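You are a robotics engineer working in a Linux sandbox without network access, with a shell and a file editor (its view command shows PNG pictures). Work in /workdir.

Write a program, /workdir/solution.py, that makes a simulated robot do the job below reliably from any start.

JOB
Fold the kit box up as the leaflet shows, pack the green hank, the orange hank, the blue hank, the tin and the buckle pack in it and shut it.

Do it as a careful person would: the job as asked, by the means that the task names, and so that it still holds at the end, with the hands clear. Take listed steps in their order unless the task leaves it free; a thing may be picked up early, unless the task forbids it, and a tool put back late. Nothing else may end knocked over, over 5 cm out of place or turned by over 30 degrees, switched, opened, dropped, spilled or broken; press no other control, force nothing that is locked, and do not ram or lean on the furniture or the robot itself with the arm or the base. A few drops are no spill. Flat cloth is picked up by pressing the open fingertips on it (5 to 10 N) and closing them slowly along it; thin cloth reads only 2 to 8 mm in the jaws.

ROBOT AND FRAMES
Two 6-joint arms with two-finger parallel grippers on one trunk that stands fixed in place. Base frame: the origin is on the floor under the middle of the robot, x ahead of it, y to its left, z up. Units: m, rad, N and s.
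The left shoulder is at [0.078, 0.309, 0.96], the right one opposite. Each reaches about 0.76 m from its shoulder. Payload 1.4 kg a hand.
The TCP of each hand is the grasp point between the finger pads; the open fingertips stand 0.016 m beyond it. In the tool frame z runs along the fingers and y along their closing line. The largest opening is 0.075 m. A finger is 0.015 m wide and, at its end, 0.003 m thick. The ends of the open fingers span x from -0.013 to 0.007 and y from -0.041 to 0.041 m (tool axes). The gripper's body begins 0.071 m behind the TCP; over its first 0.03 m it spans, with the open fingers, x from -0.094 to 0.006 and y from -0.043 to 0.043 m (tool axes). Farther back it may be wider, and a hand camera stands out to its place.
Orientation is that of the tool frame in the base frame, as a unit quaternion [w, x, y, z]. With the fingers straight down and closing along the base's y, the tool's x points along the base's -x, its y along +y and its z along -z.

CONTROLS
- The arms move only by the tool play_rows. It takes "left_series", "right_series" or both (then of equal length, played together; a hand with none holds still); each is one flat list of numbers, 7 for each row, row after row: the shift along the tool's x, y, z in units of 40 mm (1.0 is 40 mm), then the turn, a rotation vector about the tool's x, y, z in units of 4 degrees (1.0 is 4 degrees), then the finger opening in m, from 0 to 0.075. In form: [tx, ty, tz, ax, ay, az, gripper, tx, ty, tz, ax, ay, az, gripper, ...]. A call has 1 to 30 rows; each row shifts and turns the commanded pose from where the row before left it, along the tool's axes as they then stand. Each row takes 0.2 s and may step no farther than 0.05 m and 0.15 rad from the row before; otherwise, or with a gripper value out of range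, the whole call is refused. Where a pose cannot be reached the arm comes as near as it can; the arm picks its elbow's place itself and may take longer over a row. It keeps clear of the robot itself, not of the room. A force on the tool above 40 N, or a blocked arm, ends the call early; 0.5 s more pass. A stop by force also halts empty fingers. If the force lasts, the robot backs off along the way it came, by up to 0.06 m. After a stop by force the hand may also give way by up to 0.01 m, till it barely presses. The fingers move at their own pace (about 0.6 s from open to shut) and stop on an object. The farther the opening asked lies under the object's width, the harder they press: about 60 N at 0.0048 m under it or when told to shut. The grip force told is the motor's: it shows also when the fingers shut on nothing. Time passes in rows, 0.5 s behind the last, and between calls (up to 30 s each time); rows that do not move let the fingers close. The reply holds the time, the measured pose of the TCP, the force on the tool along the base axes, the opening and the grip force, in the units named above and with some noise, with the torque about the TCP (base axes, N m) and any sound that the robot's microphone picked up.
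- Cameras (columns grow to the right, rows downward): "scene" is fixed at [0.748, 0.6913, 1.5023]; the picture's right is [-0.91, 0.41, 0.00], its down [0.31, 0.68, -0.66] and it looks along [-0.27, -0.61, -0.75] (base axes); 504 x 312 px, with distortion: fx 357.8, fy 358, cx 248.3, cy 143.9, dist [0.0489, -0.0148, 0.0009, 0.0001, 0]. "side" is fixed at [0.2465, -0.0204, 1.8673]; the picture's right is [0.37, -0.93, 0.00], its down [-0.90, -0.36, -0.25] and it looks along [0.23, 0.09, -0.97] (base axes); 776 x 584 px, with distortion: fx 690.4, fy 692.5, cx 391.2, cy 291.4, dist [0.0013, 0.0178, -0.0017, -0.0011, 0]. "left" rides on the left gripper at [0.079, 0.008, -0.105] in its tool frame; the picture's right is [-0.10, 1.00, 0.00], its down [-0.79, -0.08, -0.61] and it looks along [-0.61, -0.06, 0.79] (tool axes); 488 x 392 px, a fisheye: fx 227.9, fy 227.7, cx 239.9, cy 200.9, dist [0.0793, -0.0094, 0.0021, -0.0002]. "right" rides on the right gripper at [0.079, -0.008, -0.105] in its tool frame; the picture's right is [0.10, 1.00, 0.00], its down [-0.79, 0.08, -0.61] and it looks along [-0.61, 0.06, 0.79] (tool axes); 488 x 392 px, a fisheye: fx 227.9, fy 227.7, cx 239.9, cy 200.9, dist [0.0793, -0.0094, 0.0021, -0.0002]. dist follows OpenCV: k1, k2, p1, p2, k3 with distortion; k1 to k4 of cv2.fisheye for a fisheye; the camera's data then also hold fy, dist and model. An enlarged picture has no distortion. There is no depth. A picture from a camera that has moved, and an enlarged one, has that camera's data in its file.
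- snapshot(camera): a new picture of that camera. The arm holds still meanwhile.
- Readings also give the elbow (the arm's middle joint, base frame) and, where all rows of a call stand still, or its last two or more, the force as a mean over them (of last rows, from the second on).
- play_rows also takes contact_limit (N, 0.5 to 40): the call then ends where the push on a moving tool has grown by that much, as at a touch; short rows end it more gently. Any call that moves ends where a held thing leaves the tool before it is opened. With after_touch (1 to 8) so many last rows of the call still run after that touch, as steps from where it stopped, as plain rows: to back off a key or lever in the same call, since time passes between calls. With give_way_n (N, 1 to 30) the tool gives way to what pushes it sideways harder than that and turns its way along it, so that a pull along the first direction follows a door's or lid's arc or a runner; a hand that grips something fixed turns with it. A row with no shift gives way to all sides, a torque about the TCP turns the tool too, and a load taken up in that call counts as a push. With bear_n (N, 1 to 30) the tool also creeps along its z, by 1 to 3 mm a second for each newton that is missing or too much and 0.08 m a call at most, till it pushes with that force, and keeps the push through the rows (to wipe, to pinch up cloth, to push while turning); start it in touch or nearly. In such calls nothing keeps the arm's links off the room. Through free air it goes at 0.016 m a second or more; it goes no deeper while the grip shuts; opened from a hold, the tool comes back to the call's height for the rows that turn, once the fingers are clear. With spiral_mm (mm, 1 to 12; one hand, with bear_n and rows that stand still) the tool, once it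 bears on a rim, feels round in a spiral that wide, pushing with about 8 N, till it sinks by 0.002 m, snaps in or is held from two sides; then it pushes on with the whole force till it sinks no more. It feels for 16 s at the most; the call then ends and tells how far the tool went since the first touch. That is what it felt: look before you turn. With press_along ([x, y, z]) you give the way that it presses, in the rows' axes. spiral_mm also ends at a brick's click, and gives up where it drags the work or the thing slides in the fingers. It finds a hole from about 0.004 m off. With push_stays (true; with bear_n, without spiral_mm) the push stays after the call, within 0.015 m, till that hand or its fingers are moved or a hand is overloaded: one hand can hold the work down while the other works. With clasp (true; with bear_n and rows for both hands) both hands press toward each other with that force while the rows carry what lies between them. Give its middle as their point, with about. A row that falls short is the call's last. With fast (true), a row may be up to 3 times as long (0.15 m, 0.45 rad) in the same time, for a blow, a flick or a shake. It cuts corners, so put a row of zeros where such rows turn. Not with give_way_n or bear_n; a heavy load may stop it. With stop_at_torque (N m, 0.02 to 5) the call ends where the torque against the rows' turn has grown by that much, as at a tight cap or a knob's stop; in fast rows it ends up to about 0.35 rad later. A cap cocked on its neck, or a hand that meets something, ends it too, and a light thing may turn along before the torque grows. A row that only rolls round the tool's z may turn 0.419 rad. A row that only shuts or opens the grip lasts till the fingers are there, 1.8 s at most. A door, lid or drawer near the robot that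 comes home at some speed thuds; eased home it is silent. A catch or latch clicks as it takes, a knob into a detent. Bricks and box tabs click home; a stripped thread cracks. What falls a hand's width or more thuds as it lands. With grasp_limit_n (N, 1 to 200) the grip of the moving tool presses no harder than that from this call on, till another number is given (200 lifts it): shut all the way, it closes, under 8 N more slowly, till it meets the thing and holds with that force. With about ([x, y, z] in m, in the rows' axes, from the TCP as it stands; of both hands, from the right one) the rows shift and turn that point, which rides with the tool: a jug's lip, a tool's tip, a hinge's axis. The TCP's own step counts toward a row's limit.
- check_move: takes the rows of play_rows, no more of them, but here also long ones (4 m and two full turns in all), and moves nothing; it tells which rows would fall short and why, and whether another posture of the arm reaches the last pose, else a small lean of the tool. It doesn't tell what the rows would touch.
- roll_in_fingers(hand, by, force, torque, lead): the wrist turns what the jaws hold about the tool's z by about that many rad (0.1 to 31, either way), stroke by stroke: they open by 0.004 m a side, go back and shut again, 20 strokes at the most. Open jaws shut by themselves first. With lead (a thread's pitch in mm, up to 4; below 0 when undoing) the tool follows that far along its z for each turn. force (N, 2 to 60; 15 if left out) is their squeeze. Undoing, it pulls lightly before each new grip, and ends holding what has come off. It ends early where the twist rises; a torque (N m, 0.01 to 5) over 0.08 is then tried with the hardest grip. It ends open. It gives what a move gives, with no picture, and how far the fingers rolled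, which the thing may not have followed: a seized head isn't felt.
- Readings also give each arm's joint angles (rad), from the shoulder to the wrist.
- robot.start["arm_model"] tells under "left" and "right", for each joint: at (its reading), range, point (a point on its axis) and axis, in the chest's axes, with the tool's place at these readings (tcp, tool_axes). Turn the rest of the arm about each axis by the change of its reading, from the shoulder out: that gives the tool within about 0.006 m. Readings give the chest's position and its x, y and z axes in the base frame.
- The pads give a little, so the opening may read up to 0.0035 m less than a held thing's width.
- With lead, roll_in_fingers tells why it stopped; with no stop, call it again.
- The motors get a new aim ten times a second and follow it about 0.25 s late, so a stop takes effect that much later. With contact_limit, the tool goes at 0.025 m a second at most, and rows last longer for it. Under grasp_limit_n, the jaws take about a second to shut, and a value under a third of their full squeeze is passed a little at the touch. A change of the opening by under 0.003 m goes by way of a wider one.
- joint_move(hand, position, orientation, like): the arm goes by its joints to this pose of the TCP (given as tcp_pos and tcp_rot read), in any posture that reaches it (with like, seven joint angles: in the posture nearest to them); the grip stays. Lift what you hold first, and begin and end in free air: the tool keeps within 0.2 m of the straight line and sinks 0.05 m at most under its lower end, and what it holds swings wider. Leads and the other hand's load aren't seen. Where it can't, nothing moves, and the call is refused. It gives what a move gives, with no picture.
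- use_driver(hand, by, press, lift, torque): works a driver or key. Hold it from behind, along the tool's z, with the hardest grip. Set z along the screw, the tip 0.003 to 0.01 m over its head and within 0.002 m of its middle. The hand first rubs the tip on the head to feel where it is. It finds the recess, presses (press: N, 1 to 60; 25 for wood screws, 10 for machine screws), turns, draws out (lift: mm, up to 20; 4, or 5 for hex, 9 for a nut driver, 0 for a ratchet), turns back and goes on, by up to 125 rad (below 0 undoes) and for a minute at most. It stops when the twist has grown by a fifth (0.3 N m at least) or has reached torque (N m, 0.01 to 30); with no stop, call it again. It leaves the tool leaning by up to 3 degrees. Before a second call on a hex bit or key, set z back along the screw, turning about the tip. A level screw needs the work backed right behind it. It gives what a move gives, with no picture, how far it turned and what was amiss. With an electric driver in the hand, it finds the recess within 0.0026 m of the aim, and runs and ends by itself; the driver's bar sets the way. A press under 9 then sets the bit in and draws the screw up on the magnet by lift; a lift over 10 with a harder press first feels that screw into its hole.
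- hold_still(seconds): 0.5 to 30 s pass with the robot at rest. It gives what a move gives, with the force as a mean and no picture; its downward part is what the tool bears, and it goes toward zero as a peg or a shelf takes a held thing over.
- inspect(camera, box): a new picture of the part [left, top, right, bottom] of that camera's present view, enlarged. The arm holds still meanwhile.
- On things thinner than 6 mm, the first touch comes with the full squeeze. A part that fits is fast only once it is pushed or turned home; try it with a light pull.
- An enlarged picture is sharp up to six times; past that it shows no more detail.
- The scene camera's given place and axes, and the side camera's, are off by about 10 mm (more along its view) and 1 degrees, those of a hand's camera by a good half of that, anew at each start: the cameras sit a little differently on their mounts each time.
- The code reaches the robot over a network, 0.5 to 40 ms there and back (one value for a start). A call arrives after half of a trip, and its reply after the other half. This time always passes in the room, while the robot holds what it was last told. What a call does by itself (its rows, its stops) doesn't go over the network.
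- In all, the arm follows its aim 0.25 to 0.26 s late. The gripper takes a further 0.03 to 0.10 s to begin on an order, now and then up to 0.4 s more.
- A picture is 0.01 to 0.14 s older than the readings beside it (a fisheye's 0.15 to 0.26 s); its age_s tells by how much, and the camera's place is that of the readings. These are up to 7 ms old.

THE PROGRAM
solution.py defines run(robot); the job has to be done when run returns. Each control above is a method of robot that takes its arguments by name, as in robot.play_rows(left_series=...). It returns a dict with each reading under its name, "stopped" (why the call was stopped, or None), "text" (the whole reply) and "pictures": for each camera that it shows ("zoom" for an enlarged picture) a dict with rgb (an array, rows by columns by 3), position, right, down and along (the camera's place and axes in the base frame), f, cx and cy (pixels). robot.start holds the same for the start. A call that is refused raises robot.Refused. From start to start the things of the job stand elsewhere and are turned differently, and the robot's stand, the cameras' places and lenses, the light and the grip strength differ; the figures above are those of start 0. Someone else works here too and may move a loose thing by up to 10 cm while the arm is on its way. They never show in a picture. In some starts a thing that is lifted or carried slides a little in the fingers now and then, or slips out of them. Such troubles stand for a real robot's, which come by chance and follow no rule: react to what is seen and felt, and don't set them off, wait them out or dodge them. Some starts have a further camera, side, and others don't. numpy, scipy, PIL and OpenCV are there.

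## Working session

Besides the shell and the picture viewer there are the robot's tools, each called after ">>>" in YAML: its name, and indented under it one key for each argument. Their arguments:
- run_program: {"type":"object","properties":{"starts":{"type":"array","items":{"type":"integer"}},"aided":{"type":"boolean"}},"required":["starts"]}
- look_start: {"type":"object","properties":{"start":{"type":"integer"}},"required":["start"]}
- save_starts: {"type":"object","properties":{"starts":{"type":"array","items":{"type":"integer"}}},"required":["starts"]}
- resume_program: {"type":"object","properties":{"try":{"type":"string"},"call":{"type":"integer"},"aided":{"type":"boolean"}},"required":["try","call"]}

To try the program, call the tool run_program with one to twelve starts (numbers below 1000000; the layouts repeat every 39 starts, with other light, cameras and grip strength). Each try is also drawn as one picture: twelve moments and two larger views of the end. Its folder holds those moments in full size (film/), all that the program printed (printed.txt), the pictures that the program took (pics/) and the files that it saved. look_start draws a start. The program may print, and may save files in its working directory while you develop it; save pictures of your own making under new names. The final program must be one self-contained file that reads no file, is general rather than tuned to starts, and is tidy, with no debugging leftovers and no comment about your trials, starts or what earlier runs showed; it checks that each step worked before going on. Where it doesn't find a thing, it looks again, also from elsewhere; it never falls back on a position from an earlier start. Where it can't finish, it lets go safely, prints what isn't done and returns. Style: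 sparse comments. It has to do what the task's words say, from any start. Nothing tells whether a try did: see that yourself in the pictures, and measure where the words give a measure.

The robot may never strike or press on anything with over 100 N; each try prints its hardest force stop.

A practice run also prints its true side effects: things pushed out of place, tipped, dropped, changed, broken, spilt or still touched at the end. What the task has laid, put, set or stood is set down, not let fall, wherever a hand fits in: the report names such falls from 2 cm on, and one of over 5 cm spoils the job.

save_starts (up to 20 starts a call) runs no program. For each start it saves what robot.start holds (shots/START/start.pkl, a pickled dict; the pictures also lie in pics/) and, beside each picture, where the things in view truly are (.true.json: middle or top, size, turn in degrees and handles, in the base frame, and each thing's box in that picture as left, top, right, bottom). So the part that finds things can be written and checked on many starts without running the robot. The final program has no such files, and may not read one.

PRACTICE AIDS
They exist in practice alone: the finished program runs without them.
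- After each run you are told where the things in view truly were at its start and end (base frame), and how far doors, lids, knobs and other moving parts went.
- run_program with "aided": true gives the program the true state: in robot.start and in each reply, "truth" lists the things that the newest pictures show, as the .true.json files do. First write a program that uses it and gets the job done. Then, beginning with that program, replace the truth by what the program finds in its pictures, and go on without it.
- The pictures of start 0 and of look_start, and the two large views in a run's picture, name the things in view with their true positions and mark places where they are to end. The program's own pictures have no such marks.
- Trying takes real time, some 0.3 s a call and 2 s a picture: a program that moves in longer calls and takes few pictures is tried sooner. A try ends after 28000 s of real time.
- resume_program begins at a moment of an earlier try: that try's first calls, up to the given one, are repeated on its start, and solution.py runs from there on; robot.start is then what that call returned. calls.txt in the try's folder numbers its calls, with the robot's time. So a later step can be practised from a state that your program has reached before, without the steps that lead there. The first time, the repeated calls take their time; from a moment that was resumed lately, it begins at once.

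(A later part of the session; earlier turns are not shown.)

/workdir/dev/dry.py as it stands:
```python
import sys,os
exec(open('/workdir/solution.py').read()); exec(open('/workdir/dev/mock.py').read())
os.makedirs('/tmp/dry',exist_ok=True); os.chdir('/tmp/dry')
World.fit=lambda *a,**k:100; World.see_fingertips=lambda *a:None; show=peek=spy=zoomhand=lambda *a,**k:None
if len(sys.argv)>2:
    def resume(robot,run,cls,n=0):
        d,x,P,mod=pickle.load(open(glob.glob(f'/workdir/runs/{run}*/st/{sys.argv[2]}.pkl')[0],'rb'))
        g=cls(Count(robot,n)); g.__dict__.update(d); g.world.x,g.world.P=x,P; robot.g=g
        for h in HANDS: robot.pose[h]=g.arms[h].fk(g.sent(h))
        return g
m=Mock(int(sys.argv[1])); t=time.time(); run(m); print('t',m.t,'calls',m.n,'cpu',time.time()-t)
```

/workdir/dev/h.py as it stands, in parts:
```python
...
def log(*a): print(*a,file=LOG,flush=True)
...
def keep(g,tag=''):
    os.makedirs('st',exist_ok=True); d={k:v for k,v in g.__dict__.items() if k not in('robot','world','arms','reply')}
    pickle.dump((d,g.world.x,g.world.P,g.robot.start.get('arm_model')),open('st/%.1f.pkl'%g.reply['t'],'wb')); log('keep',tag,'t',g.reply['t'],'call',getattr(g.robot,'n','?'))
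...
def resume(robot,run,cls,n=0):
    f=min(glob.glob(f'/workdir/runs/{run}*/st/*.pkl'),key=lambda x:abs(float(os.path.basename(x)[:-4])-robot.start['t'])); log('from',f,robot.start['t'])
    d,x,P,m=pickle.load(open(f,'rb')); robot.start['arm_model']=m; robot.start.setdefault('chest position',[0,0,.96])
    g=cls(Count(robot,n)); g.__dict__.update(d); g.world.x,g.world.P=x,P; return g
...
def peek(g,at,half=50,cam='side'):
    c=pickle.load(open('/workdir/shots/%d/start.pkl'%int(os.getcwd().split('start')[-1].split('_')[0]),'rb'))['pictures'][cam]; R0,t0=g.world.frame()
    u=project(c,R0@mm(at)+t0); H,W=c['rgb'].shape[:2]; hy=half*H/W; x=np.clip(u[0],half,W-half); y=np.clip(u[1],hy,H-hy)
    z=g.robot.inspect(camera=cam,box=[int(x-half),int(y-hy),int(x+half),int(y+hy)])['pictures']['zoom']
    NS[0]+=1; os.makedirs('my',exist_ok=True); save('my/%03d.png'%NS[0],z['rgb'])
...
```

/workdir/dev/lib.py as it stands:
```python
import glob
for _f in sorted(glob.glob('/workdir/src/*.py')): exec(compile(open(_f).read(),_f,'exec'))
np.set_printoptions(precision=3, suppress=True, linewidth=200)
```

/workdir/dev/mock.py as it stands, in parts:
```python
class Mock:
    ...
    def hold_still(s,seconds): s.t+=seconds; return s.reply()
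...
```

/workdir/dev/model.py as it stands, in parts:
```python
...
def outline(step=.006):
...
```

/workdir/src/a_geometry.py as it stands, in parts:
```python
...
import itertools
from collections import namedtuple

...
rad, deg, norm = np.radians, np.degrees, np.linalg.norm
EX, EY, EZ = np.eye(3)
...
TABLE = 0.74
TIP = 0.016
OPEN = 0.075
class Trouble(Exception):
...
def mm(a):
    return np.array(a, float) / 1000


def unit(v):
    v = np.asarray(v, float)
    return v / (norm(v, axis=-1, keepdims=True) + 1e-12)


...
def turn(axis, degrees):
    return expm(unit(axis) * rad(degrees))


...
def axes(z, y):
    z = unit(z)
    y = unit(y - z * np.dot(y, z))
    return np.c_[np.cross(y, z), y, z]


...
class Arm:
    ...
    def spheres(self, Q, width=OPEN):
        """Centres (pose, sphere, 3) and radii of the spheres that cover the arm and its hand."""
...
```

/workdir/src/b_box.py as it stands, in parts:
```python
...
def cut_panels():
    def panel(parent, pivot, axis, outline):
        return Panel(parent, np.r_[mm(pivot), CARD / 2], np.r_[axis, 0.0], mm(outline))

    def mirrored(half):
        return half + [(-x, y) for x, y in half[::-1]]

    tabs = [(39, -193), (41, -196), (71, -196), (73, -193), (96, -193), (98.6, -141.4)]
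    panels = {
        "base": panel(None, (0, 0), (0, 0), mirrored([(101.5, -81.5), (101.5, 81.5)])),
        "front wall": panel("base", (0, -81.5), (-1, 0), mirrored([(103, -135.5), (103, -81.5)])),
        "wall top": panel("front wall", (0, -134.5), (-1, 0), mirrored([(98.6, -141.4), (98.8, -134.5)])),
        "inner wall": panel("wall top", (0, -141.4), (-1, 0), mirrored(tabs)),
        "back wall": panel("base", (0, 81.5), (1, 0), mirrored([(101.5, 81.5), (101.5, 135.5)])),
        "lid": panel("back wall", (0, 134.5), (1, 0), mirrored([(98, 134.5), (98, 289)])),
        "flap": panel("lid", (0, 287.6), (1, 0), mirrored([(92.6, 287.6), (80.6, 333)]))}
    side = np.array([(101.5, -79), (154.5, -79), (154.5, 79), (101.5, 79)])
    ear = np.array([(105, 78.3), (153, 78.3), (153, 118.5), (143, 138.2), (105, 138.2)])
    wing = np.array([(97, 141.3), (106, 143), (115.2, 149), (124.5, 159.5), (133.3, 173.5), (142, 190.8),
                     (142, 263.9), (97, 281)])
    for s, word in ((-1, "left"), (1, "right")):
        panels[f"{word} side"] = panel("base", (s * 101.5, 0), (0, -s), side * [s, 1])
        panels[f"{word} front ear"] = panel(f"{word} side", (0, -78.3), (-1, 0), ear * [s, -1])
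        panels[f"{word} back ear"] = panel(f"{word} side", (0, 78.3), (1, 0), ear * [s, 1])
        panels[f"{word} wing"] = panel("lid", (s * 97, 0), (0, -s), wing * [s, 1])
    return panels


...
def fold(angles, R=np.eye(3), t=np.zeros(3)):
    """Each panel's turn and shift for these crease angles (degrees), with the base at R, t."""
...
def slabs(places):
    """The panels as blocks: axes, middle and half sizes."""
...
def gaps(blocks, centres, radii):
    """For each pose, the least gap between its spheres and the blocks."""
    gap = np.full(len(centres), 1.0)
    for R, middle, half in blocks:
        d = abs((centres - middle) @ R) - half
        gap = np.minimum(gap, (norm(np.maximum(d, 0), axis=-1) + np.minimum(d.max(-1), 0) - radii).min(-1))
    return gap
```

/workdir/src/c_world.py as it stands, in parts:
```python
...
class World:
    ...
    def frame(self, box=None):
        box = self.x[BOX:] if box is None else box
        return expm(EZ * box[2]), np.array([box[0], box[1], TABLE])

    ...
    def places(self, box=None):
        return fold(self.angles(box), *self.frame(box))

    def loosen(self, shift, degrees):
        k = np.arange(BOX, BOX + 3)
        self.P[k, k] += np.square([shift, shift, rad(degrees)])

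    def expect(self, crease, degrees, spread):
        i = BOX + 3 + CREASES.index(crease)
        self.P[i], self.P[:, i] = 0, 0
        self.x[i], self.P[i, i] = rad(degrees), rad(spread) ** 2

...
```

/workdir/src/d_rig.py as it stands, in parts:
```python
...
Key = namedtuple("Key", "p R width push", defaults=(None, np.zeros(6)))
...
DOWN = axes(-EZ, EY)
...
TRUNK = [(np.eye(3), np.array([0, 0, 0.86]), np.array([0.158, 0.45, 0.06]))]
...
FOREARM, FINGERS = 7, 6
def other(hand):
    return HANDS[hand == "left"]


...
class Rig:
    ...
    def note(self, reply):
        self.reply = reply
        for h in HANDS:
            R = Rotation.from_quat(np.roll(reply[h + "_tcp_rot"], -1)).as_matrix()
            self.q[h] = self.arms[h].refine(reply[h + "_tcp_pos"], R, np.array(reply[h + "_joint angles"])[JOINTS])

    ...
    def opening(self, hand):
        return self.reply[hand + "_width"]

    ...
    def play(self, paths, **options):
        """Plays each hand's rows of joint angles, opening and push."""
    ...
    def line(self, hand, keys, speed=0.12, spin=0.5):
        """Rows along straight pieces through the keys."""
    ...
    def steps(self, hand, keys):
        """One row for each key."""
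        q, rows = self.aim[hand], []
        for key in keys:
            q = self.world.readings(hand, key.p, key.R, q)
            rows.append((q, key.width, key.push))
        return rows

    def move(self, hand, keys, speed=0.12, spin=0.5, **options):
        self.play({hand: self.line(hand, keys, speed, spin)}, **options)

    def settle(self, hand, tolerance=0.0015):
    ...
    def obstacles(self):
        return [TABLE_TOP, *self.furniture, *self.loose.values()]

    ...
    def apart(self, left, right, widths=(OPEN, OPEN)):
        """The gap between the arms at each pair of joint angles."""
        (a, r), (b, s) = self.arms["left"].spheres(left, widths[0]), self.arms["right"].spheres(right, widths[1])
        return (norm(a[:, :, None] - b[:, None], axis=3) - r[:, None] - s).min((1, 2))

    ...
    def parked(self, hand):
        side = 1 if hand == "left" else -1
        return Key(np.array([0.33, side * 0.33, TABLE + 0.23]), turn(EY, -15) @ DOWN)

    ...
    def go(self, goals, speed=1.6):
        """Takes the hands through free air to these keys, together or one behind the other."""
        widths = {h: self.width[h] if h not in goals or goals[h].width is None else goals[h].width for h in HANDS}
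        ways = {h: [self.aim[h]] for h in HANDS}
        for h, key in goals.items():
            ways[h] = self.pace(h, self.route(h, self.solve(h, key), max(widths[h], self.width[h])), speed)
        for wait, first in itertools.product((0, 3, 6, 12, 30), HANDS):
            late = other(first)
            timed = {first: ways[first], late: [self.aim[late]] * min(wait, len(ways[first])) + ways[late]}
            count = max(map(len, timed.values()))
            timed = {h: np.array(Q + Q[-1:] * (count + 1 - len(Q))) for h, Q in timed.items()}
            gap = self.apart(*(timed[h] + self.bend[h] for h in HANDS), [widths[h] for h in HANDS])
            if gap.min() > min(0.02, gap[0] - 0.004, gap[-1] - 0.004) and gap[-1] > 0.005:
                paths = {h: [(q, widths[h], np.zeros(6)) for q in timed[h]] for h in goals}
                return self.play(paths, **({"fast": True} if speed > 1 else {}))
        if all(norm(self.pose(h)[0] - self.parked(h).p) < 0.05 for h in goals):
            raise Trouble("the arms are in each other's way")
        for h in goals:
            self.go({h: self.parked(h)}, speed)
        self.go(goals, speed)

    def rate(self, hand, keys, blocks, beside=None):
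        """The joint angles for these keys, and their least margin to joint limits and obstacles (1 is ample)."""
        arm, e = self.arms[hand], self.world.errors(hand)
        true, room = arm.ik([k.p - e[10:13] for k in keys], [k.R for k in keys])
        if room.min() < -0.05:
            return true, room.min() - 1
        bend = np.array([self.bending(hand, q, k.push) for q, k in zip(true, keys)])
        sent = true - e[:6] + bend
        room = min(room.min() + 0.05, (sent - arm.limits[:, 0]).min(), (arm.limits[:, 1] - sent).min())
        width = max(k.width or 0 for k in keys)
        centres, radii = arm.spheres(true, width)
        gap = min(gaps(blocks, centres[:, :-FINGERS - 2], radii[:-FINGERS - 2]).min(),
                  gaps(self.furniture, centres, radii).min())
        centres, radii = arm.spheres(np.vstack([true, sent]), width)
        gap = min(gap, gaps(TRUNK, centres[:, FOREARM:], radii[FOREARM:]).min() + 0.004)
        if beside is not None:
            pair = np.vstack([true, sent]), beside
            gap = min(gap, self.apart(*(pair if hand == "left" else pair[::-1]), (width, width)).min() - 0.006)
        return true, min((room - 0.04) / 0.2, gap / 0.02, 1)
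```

```bash
cd /workdir
python3 - <<'E'
s=open('src/d_rig.py').read()
s=s.replace("Q[-1:] * (count + 1 - len(Q))","Q[-1:] * (count + 2 - len(Q))")
s=s.replace('''    def move(self, hand, keys, speed=0.12, spin=0.5, **options):
        self.play({hand: self.line(hand, keys, speed, spin)}, **options)
''','''    def move(self, hand, keys, speed=0.12, spin=0.5, rest=0, **options):
        rows = self.line(hand, keys, speed, spin)
        self.play({hand: rows + rows[-1:] * rest}, **options)
''')
s=s.replace('''def rate(self, hand, keys, blocks, beside=None):
        """The joint angles for these keys, and their least margin to joint limits and obstacles (1 is ample)."""''','''def rate(self, hand, keys, blocks, beside=None):
        """The true and the sent joint angles for these keys, and their margin to limits and obstacles (1 is ample)."""''')
s=s.replace('''        centres, radii = arm.spheres(np.vstack([true, sent]), width)
        gap = min(gap, gaps(TRUNK, centres[:, FOREARM:], radii[FOREARM:]).min() + 0.004)
        if beside is not None:
            pair = np.vstack([true, sent]), beside
            gap = min(gap, self.apart(*(pair if hand == "left" else pair[::-1]), (width, width)).min() - 0.006)
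        return true, min((room - 0.04) / 0.2, gap / 0.02, 1)''','''        Q = np.stack([true, sent])
        centres, radii = arm.spheres(Q, width)
        gap = min(gap, gaps(TRUNK, centres[:, FOREARM:], radii[FOREARM:]).min() + 0.004)
        for mine, theirs in zip(Q, () if beside is None else beside):
            pair = (mine, theirs) if hand == "left" else (theirs, mine)
            gap = min(gap, self.apart(*pair, (0.04, 0.04)).min() - 0.006)
        return Q, min((room - 0.04) / 0.2, gap / 0.02, 1)''').replace("return true, room.min() - 1","return None, room.min() - 1")
open('src/d_rig.py','w').write(s)
E
cat > src/f_fold.py <<'E'


# A way to do something: its cost, the hand, a function that gives its keys, and the stroke it belongs to.
Plan = namedtuple("Plan", "cost hand keys stroke", defaults=(None,))
# For each wall that lies flat at first: its height, and the middle and half length of its straight edge (mm).
WALLS = {"side": (53, 0, 55), "wing": (45, 227, 22), "flap": (45.4, 0, 55), "top": (58.5, 0, 22)}
PIN_FORCE, PIN_GRIP, HOLD_FORCE = 27, 15, 15


def fingertip(point, R, width=0.0, force=np.zeros(3), offset=np.zeros(3)):
    """The key that puts the middle of the fingertips, or the place that far beside it, at a point."""
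    lever = R[:, 2] * TIP + offset
    return Key(point - lever, R, width, np.r_[force, np.cross(lever, force)])


def upright(yaw, lean=0, toward=EX):
    """A hand that points down, turned by yaw, its wrist leaning toward a direction."""
    return turn(np.cross(EZ, toward), lean) @ turn(EZ, yaw) @ DOWN


class Stroke:
    """One finger pins the card behind a crease; the other grips the wall's edge and lifts it as the hand tilts.

    Once the wall stands steeply between the fingers, the edge slides on the pad and the closing grip folds it over.
    """

    def __init__(self, world, name, goal, along, flip, lean, tilt):
        self.world, self.name, self.goal, self.flip, self.lean, self.tilt = world, name, rad(goal), flip, lean, tilt
        self.height, middle, half = mm(WALLS[name.split()[-1]])
        panel, angles = PANELS[name], world.angles()
        self.out = np.cross(EZ, panel.axis)
        self.origin = panel.pivot * [1, 1, 0] + abs(panel.axis) * (middle + along * half)
        start = angles[name] + (angles["inner wall"] if name == "wall top" else 0)
        self.first = np.interp(start, (6, 16), (-2.5, 2))
        self.reach = self.height * np.cos(rad(start)) + CARD / 2 * np.sin(rad(start))
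        self.rise = self.height * np.sin(rad(start)) - CARD / 2
        self.pin = np.clip(OPEN - self.reach - 0.007, 0.009, 0.042)

    def stuck_angle(self, tilt):
        shift = self.pin * (np.sin(rad(tilt)) - np.sin(rad(self.first))) - self.reach * np.sin(rad(self.first))
        return tilt + deg(np.arcsin(min(1, (self.rise + CARD / 2 + shift) / self.height)))

    def slides(self, tilt):
        return self.stuck_angle(tilt) - tilt > 45

    def shut_width(self, pin=None):
        pin, a = self.pin if pin is None else pin, self.goal
        return max(0.004, (pin * np.sin(a) + CARD / 2 * (1 + np.cos(a))) / np.sin(a - rad(self.tilt)))

    def span(self, tilt):
        stuck = self.pin * np.cos(rad(tilt)) + self.height * np.cos(rad(self.stuck_angle(tilt) - tilt))
        return self.shut_width() if self.slides(tilt) and tilt > 0.6 * self.tilt else stuck

    def key(self, tilt, span, width=None, up=0.0, back=0.0, force=PIN_FORCE):
        R, t = self.world.frame()
        out = R @ self.out
        closing = out * np.cos(rad(tilt)) + EZ * np.sin(rad(tilt))
        tool = turn(closing, self.lean) @ axes(out * np.sin(rad(tilt)) - EZ * np.cos(rad(tilt)), closing * self.flip)
        point = R @ self.origin + t - out * self.pin + EZ * (CARD + up) - tool[:, 2] * back
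        return fingertip(point, tool, span if width is None else width, -EZ * force, -closing * span / 2)

    def keys(self):
        return [self.key(self.first, OPEN, up=self.rise + 0.025, force=0), self.key(self.first, OPEN),
                *(self.key(t, self.span(t)) for t in (self.tilt / 2, self.tilt)),
                self.key(self.tilt * 0.6, OPEN, back=0.05, force=0)]


class Folder(Rig):
    def look(self, hand, reaches=(14, 10, 7, 5, 3, 2, 2)):
        view = self.view(hand)
        matched = self.world.fit(view, reaches)
        self.seen(view, matched)
        return matched

    def seen(self, view, matched):
        pass

    def trace(self, *_):
        pass

    def wait(self, seconds):
        self.note(self.robot.hold_still(seconds=seconds))

    def at(self, x, y, z):
        """A point given in mm in the box's frame."""
        R, t = self.world.frame()
        return R @ mm([x, y, z]) + t

    def blocks(self, *without):
        return self.obstacles() + slabs({n: p for n, p in self.world.places().items() if n not in without})

    def ranked(self, plans, blocks, beside=None):
        """The plans that keep clear of joint limits and obstacles, best first, each with its joint angles."""
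        waiting = []
        for plan in sorted(plans, key=lambda plan: plan.cost):
            while waiting and waiting[0][0] <= plan.cost:
                yield waiting.pop(0)[1:]
            Q, margin = self.rate(plan.hand, plan.keys(), blocks, beside)
            if margin > 0:
                travel = abs(Q[0, 0] - self.aim[plan.hand]).max()
                waiting.append((plan.cost + 2 * (1 - margin) + 0.2 * travel, plan, Q))
                waiting.sort(key=lambda entry: entry[0])
        for entry in waiting:
            yield entry[1:]

    def choose(self, plans, blocks, what, beside=None):
        for plan, _ in self.ranked(plans, blocks, beside):
            return plan
        raise Trouble(f"no way to reach {what}")

    def raise_wall(self, name, goal):
        plans = []
        for along, flip, lean, tilt in itertools.product((0, -1, 1), (1, -1), (0, -20, 20), (48, 41, 34, 27, 20)):
            stroke = Stroke(self.world, name, goal, along, flip, lean, tilt)
            wanted = 34 if stroke.rise < 0.005 or stroke.pin > 0.032 else 48
            cost = abs(tilt - wanted) / 12 + 0.2 * abs(along) + abs(lean) / 50
            plans += [Plan(cost, hand, stroke.keys, stroke) for hand in HANDS]
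        _, hand, _, stroke = self.choose(plans, self.blocks(name), f"the {name}")
        self.go({hand: stroke.keys()[0], other(hand): self.parked(other(hand))})
        self.world.loosen(0.002, 0.5)
        self.look(hand)
        first = stroke.first
        landed = stroke.key(first, OPEN, force=0)
        self.move(hand, [stroke.key(first, OPEN, up=0.006, force=0), landed, landed, stroke.key(first, OPEN, force=22),
                         stroke.key(first, stroke.span(first), 0.02, force=22)], rest=3, grasp_limit_n=11)
        pin = np.clip(self.opening(hand) + 0.001 - stroke.reach, stroke.pin - 0.007, stroke.pin + 0.007)
        shut = stroke.shut_width(pin)
        self.trace("gripped", hand, stroke, pin, shut)
        keys = [stroke.key(t, stroke.span(t), shut) for t in np.linspace(first, stroke.tilt, 8)]
        if stroke.slides(stroke.tilt):
            back, angle = stroke.tilt, 0.56 * goal - 3
            keys += keys[-1:] * 18
        else:
            angle = 0.54 * stroke.stuck_angle(stroke.tilt) - 4
            back = next(t for t in np.arange(first, 50) if stroke.stuck_angle(t) > angle)
            keys += keys[-1:] * 8 + [stroke.key(t, stroke.span(t), shut) for t in np.linspace(stroke.tilt, back, 5)[1:]]
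        keys += [stroke.key(back, OPEN, force=force) for force in (20, 18, 10, 0)]
        self.play({hand: self.steps(hand, keys)}, grasp_limit_n=PIN_GRIP, fast=True)
        self.trace("done", hand)
        self.move(hand, [stroke.key(back, OPEN, back=0.035, force=0), stroke.key(15, OPEN, up=0.07, force=0)],
                  0.2, 0.7, rest=2)
        self.world.expect(name, angle, 12)
        self.world.loosen(0.003, 0.5)
        self.look(hand, (30, 22, 16, 10, 7, 5, 3, 2, 2))
        self.trace("after", hand)

    def holds(self, hand, spots, away):
        """Plans to press the card down at one of these spots (mm), leaning toward a direction of the box's frame."""
        def keys(spot, yaw, lean):
            R = upright(yaw, lean, self.world.frame()[0] @ away)
            return [fingertip(self.at(*spot, 70), R), fingertip(self.at(*spot, 3), R, force=-EZ * HOLD_FORCE)]

        return [Plan(0.15 * i + lean / 60, hand, partial(keys, spot, yaw, lean)) for (i, spot), yaw, lean in
                itertools.product(enumerate(spots), range(0, 360, 30), (0, 15, 30))]

    def pair(self, plans, blocks, holds, what):
        """The best plan for which the other hand can hold the card down, and that hold."""
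        for plan, Q in itertools.islice(self.ranked(plans, blocks), 25):
            for hold, _ in self.ranked(holds(other(plan.hand)), self.blocks(), Q[:, :, None]):
                return plan, hold
        raise Trouble(f"no way to reach {what} with both hands")

    def take_hold(self, hold, goals):
        self.go({hold.hand: hold.keys()[0], **goals})
        self.world.loosen(0.002, 0.5)
        for hand in HANDS:
            self.look(hand)
        pressed = hold.keys()[1]
        self.move(hold.hand, [Key(pressed.p + EZ * 0.006, pressed.R), Key(pressed.p, pressed.R), pressed], 0.15)

    def let_go(self, hand):
        p, R = self.world.tool(hand, self.aim[hand])
        self.move(hand, [Key(p, R), Key(p + EZ * 0.07, R)], 0.2, rest=2)

    def ear_keys(self, name, goal, yaw, lean, hand):
        """A closed hand sweeps round the ear's crease and pushes its top edge along."""
        angles, panel, keys = self.world.angles(), PANELS[name], []
        R = upright(yaw, lean, unit((self.arms[hand].points[0] - self.at(0, 0, 0)) * [1, 1, 0]))
        on_edge = np.array([np.sign(panel.outline[0, 0]) * 0.151, np.sign(panel.pivot[1]) * 0.114, -0.006])
        start = angles[name] - 18
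        for angle in np.linspace(start, goal, 10):
            E, t = fold({**angles, name: angle}, *self.world.frame())[name]
            keys.append(fingertip(E @ on_edge + t, R, offset=-R[:, 2] * 0.016))
        return [keys[0]._replace(p=keys[0].p + EZ * 0.04), *keys]

    def fold_ears(self, end, goal=138):
        sign = 1 if end == "front" else -1
        spots = [(0, sign * y) for y in (165, 110, 60)]
        hold = None
        for name in (f"right {end} ear", f"left {end} ear"):
            plans = [Plan(lean / 30, hand, partial(self.ear_keys, name, goal, yaw, lean, hand))
                     for hand in HANDS for yaw in range(0, 360, 30) for lean in (0, 15, 25)]
            plan, hold = self.pair(plans, self.blocks(), lambda hand: self.holds(hand, spots, sign * EY), f"the {name}")
            self.take_hold(hold, {plan.hand: plan.keys()[0]})
            keys = plan.keys()
            self.move(plan.hand, keys[1:], 0.08, rest=10)
            self.trace("ear", None)
            self.move(plan.hand, [*keys[-2:-6:-1], keys[-5]._replace(p=keys[-5].p + EZ * 0.06)], 0.15, rest=2)
            self.world.expect(name, 0.56 * goal - 3, 12)
            self.look(plan.hand, (30, 22, 16, 10, 7, 5, 3, 2, 2))
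            self.let_go(hold.hand)
            self.trace("ear done", None)

    def roll_keys(self, x, flip, lean, slope):
        """One finger scoops up the inner wall and rolls it over the ears; then the pair pinches it home."""
        R, t = self.world.frame()
        angles, keys = self.world.angles(), []
        top, inner = angles["wall top"], angles["inner wall"]

        def key(point, slope, width, finger):
            closing = R @ [0, np.sin(rad(slope)), np.cos(rad(slope))]
            tool = turn(closing, lean) @ axes(R @ [0, np.cos(rad(slope)), -np.sin(rad(slope))], closing * flip)
            return fingertip(point, tool, width, offset=closing * finger * width / 2)

        def on_wall(front, top, inner, reach):
            E, s = fold({"front wall": front, "wall top": top, "inner wall": inner}, R, t)["inner wall"]
            return E @ mm([x, -141.4 - reach, 0]) + s

        edge = on_wall(0, top, inner, 51.6)
        under = (edge[2] - TABLE - 0.008) / np.tan(rad(slope))
        tip = np.r_[edge[:2], TABLE + 0.005] + R[:, 1] * under
        keys += [key(tip - R[:, 1] * (under + 0.012) + EZ * z, slope, 0.05, -1) for z in (0.05, 0.002)]
        keys.append(key(tip, slope, 0.05, -1))
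        for front, reach, tilt in ((15, 37, 0), (30, 35, 0), (45, 33, 0.1), (60, 31, 0.25), (75, 30, 0.4), (90, 29, 0.55)):
            keys.append(key(on_wall(front, top, inner, reach), slope + (90 - slope) * tilt, 0.05 if front < 80 else 0.03, -1))
        for share, tilt, width in ((0.33, 0.7, 0.02), (0.67, 0.85, 0.005), (1, 1, 0.005)):
            point = on_wall(93, top + (90 - top) * share, inner * (1 - share), 29)
            keys.append(key(point, slope + (90 - slope) * tilt, width, -1))
        for y, z, width in ((-42, 54, 50), (-45, 44, 46), (-51, 35, 35), (-61, 28, 23), (-73, 24, 10)):
            keys.append(key(self.at(x, y, z), 90, width / 1000, 1))
        return keys
E
sed -i 's/^from collections import namedtuple/from collections import namedtuple\nfrom functools import partial/' src/a_geometry.py
python3 - <<'E'
s=open('/workdir/src/d_rig.py').read()
s=s.replace('''        for mine, theirs in zip(Q, () if beside is None else beside):
            pair = (mine, theirs) if hand == "left" else (theirs, mine)
            gap = min(gap, self.apart(*pair, (0.04, 0.04)).min() - 0.006)
''','''        for mine, theirs in zip(Q, () if beside is None else beside):
            pair = (mine[-1], theirs) if hand == "left" else (theirs, mine[-1])
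            gap = min(gap, self.apart(*pair, (0.04, 0.04)).min() - 0.006)
''')
open('/workdir/src/d_rig.py','w').write(s)
s=open('/workdir/src/f_fold.py').read().replace("Q[:, :, None]","Q"); open('/workdir/src/f_fold.py','w').write(s)
E
cat > solution.py <<'E'
exec(open('/workdir/dev/h.py').read())
def run(robot):
    g=resume(robot,'031',Dev,45)
    try:
      for name in ('right side','left side'): g.raise_wall(name,137)
      keep(g,'sides')
      g.fold_ears('front'); peek(g,[0,-50,20],70); g.fold_ears('back'); keep(g,'ears')
      g.raise_wall('wall top',137); keep(g,'top'); peek(g,[0,-50,20],70)
    except Trouble as e: log(e)
E
python3 dev/dry.py 10 81.1 | grep -v look | cut -c1-160
```

```text
  stroke right side flip -1 lean 0 tilt 34 origin 102 0 0 pin 41.6 meas 34.6 shut 24.6
5 gripped R tip 94 -0 4 | miss -0 0 0 | F 0 0 0 | w 20.0 g 0
12 done R tip 91 -0 24 | miss -0 -0 -0 | F 0 0 0 | w 75.0 g 0
13 after R tip 96 -0 83 | miss 0 -0 0 | F 0 0 0 | w 75.0 g 0
  stroke left side flip 1 lean 0 tilt 34 origin -102 -55 0 pin 42.0 meas 35.0 shut 24.9
19 gripped R tip -93 -55 4 | miss 0 -0 0 | F 0 0 0 | w 20.0 g 0
25 done R tip -91 -55 24 | miss -0 0 -0 | F 0 0 0 | w 75.0 g 0
27 after R tip -96 -55 83 | miss 0 -0 0 | F 0 0 0 | w 75.0 g 0
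keep sides t 26.799999999999997 call 57
36 ear L tip -0 165 3 | miss 0 0 0 | F 0 0 0 | w 0.0 g 0 R tip 87 -57 41 | miss -0 0 0 | F 0 0 0 | w 0.0 g 0
40 ear done L tip -0 165 73 | miss -0 0 0 | F 0 0 0 | w 0.0 g 0 R tip 86 -98 102 | miss -0 -0 0 | F 0 0 0 | w 0.0 g 0
48 ear L tip -0 165 3 | miss 0 0 0 | F 0 0 0 | w 0.0 g 0 R tip -87 -57 41 | miss -0 0 -0 | F 0 0 0 | w 0.0 g 0
52 ear done L tip -0 165 73 | miss -0 0 0 | F 0 0 0 | w 0.0 g 0 R tip -86 -98 102 | miss 0 -0 0 | F 0 0 0 | w 0.0 g 0
61 ear L tip 90 53 42 | miss -0 0 -0 | F 0 0 0 | w 0.0 g 0 R tip 0 -165 3 | miss 0 0 -0 | F 0 0 0 | w 0.0 g 0
65 ear done L tip 89 95 102 | miss -0 -0 0 | F 0 0 0 | w 0.0 g 0 R tip -0 -165 73 | miss -0 0 0 | F 0 0 0 | w 0.0 g 0
74 ear L tip -87 57 41 | miss 0 -0 0 | F 0 0 0 | w 0.0 g 0 R tip 0 -165 3 | miss -0 0 -0 | F 0 0 0 | w 0.0 g 0
78 ear done L tip -86 98 102 | miss -0 0 -0 | F 0 0 0 | w 0.0 g 0 R tip -0 -165 73 | miss -0 0 0 | F 0 0 0 | w 0.0 g 0
keep ears t 78.00000000000003 call 89
  stroke wall top flip -1 lean 20 tilt 34 origin 0 -134 0 pin 9.5 meas 2.5 shut 4.0
83 gripped R tip -0 -159 1 | miss 0 0 0 | F 0 0 0 | w 20.0 g 0
89 done R tip -0 -161 12 | miss -0 -0 -0 | F 0 0 0 | w 75.0 g 0
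90 after R tip -0 -161 83 | miss -0 0 -0 | F 0 0 0 | w 75.0 g 0
keep top t 89.80000000000003 call 95
t 89.80000000000003 calls 32 cpu 1.220411777496338
```

```bash
cd /workdir && ls -la . src dev && cat solution.py && cat dev/h.py
```

```text
.:
total 40
drwxr-xr-x  8 agent agent 4096 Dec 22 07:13 .
drwxr-xr-x 22 root  root  4096 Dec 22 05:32 ..
drwxr-xr-x  3 agent agent 4096 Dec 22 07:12 dev
drwxr-xr-x  2 agent agent 4096 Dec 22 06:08 pics
drwxr-xr-x 31 agent agent 4096 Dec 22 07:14 runs
drwxr-xr-x 41 agent agent 4096 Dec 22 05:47 shots
-rw-r--r--  1 agent agent  380 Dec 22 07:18 solution.py
drwxr-xr-x  2 agent agent 4096 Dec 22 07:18 src
drwxr-xr-x  3 agent agent 4096 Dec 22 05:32 start0

dev:
total 96
drwxr-xr-x 3 agent agent  4096 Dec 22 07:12 .
drwxr-xr-x 8 agent agent  4096 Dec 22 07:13 ..
drwxr-xr-x 2 agent agent  4096 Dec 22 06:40 __pycache__
-rw-r--r-- 1 agent agent  3487 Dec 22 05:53 base.py
-rw-r--r-- 1 agent agent 12732 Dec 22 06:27 core.py
-rw-r--r-- 1 agent agent   686 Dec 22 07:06 dry.py
-rw-r--r-- 1 agent agent  3874 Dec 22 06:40 exp.py
-rw-r--r-- 1 agent agent  4807 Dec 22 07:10 h.py
-rw-r--r-- 1 agent agent   464 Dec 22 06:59 last.py
-rw-r--r-- 1 agent agent   166 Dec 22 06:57 lib.py
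-rw-r--r-- 1 agent agent  1829 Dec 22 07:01 mock.py
-rw-r--r-- 1 agent agent  4484 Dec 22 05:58 model.py
-rw-r--r-- 1 agent agent   447 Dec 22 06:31 t1.py
-rw-r--r-- 1 agent agent   906 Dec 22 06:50 t2.py
-rw-r--r-- 1 agent agent  1186 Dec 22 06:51 t3.py
-rw-r--r-- 1 agent agent   820 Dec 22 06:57 t4.py
-rw-r--r-- 1 agent agent   775 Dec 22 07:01 t5.py
-rw-r--r-- 1 agent agent   527 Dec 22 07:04 t6.py
-rw-r--r-- 1 agent agent  1037 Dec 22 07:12 t7.py

src:
total 64
drwxr-xr-x 2 agent agent  4096 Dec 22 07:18 .
drwxr-xr-x 8 agent agent  4096 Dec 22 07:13 ..
-rw-r--r-- 1 agent agent  6831 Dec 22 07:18 a_geometry.py
-rw-r--r-- 1 agent agent  4507 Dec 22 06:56 b_box.py
-rw-r--r-- 1 agent agent 10765 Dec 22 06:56 c_world.py
-rw-r--r-- 1 agent agent 12182 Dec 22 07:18 d_rig.py
-rw-r--r-- 1 agent agent 12380 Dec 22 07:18 f_fold.py
exec(open('/workdir/dev/h.py').read())
def run(robot):
    g=resume(robot,'031',Dev,45)
    try:
      for name in ('right side','left side'): g.raise_wall(name,137)
      keep(g,'sides')
      g.fold_ears('front'); peek(g,[0,-50,20],70); g.fold_ears('back'); keep(g,'ears')
      g.raise_wall('wall top',137); keep(g,'top'); peek(g,[0,-50,20],70)
    except Trouble as e: log(e)
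# development harness: logging, checkpoints
import sys,os,pickle,glob,time
exec(open('/workdir/dev/lib.py').read())
LOG=open('log.txt','a') if 'runs' in os.getcwd() else sys.stdout
def log(*a): print(*a,file=LOG,flush=True)
def save(path,rgb): cv2.imwrite(path,np.ascontiguousarray(rgb[...,::-1]))
def draw(c,places,k=1,col=(0,255,0)):
    im=cv2.resize(c['rgb'],None,fx=k,fy=k,interpolation=cv2.INTER_CUBIC)
    for n,(R,t) in places.items():
        P=np.c_[PANELS[n].outline,np.full(len(PANELS[n].outline),CARD/2)]@R.T+t
        Q=np.concatenate([np.linspace(a,b,8) for a,b in zip(P,np.roll(P,-1,0))])
        u=(project(c,Q)+.5)*k-.5
        cv2.polylines(im,[np.round(u*16).clip(-1e6,1e6).astype(np.int32)],True,col,1,cv2.LINE_AA,4)
    return im
def truth(g):
    T=g.reply.get('truth') or []
    return {t['name'][8:]:round(t['now']) for t in T if 'now' in t and t['name'].startswith('kit') and abs(t['now'])>.6},[(*t['centre'][:2],t['yaw'],t['tilt']) for t in T if t['name']=='kit box']
f1=lambda v:' '.join('%.0f'%x for x in v)
def state(g,tag,hs=HANDS):
    R0,t0=g.world.frame(); out=['%.0f'%g.reply['t'],tag]; o=np.array([0,0,TIP])
    for h in hs:
        p,R=g.pose(h); a,B=g.world.tool(h,g.aim[h])
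        out+=[h[0].upper(),'tip',f1(R0.T@(p+R@o-t0)*1e3),'| miss',f1(R0.T@(a+B@o-p-R@o)*1e3),'| F',f1(R0.T@np.array(g.reply[h+'_contact_force'])),'| w %.1f g %.0f'%(g.opening(h)*1e3,g.reply[h+'_grip_force'])]
    if os.path.exists('/workdir/JE'): out+=['je',deg(g.sent(hs[0])-g.q[hs[0]]).round(1)]
    out+=[l for l in g.reply['text'].split('\n') if 'sound' in l or 'hear' in l or 'short' in l or 'click' in l]
    if 'truth' in g.reply: out+=truth(g)
    log(*out)
def keep(g,tag=''):
    os.makedirs('st',exist_ok=True); d={k:v for k,v in g.__dict__.items() if k not in('robot','world','arms','reply')}
    pickle.dump((d,g.world.x,g.world.P,g.robot.start.get('arm_model')),open('st/%.1f.pkl'%g.reply['t'],'wb')); log('keep',tag,'t',g.reply['t'],'call',getattr(g.robot,'n','?'))
class Count:
    def __init__(s,robot,n): s.robot=robot; s.start=robot.start; s.Refused=robot.Refused; s.n=n; s.t=robot.start['t']
    def __getattr__(s,name):
        f=getattr(s.robot,name)
        def call(**k):
            r=f(**k); s.n+=1; return r
        return call
def resume(robot,run,cls,n=0):
    f=min(glob.glob(f'/workdir/runs/{run}*/st/*.pkl'),key=lambda x:abs(float(os.path.basename(x)[:-4])-robot.start['t'])); log('from',f,robot.start['t'])
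    d,x,P,m=pickle.load(open(f,'rb')); robot.start['arm_model']=m; robot.start.setdefault('chest position',[0,0,.96])
    g=cls(Count(robot,n)); g.__dict__.update(d); g.world.x,g.world.P=x,P; return g
NS=[0]
def show(g,v,k=1):
    NS[0]+=1; os.makedirs('my',exist_ok=True); save('my/%03d.png'%NS[0],draw(g.world.camera(v)[0],g.world.places(),k))
    pickle.dump((v,g.world.x,g.world.P,g.reply.get('truth')),open('my/%03d.pkl'%NS[0],'wb'))
def peek(g,at,half=50,cam='side'):
    c=pickle.load(open('/workdir/shots/%d/start.pkl'%int(os.getcwd().split('start')[-1].split('_')[0]),'rb'))['pictures'][cam]; R0,t0=g.world.frame()
    u=project(c,R0@mm(at)+t0); H,W=c['rgb'].shape[:2]; hy=half*H/W; x=np.clip(u[0],half,W-half); y=np.clip(u[1],hy,H-hy)
    z=g.robot.inspect(camera=cam,box=[int(x-half),int(y-hy),int(x+half),int(y+hy)])['pictures']['zoom']
    NS[0]+=1; os.makedirs('my',exist_ok=True); save('my/%03d.png'%NS[0],z['rgb'])
class Dev(Folder):
    def seen(s,v,m): show(s,v); log('  look',NS[0],v['hand'],m,{k:round(a) for k,a in s.world.angles().items() if abs(a)>1},s.world.x[BOX:BOX+3])
    def trace(s,tag,h,*a):
        if a and isinstance(a[0],Stroke): k=a[0]; log('  stroke',k.name,'flip',k.flip,'lean',k.lean,'tilt',k.tilt,'origin',f1(k.origin*1e3),'pin %.1f meas %.1f shut %.1f'%(k.pin*1e3,a[1]*1e3,a[2]*1e3))
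        state(s,tag,[h] if h else HANDS)
def calib(g,b):
    w=g.world; w.x[BOX:BOX+3]=b
    for k,(p,yaw,pitch,roll) in enumerate([([.36,.2,.95],35,0,0),([.46,.17,.86],0,28,17),([.42,.16,.84],75,6,-17)]):
        g.go({h:Key(np.array(p)*[1,sg,1]+[0,.03,0],turn(EZ,-sg*yaw)@expm(rad([sg*roll,-pitch,0]))@DOWN,OPEN) for h,sg in zip(HANDS,(1,-1))})
        for h in HANDS:
            v=g.view(h); w.see_fingertips(v); g.seen(v,w.fit(v,(30,24,18,14,10,7,5,3,2,2)))
def zoomhand(g,h,box=(150,120,330,260)):
    z=g.robot.inspect(camera=h,box=list(box))['pictures']['zoom']; NS[0]+=1; os.makedirs('my',exist_ok=True); save('my/%03d.png'%NS[0],z['rgb'])
def spy(g,h,c,at,half=40):
    R0,t0=g.world.frame(); u=project(c,R0@mm(at)+t0); x=np.clip(u[0],half,488-half); y=np.clip(u[1],half*.7,392-half*.7); zoomhand(g,h,[int(x-half),int(y-half*.7),int(x+half),int(y+half*.7)])
def bk(g,tip,z,y,w=0.,F=(0,0,0)):
    R0,t0=g.world.frame(); return fingertip(R0@mm(tip)+t0,R0@axes(np.array(z,float),np.array(y,float)),w,R0@np.array(F,float))
```

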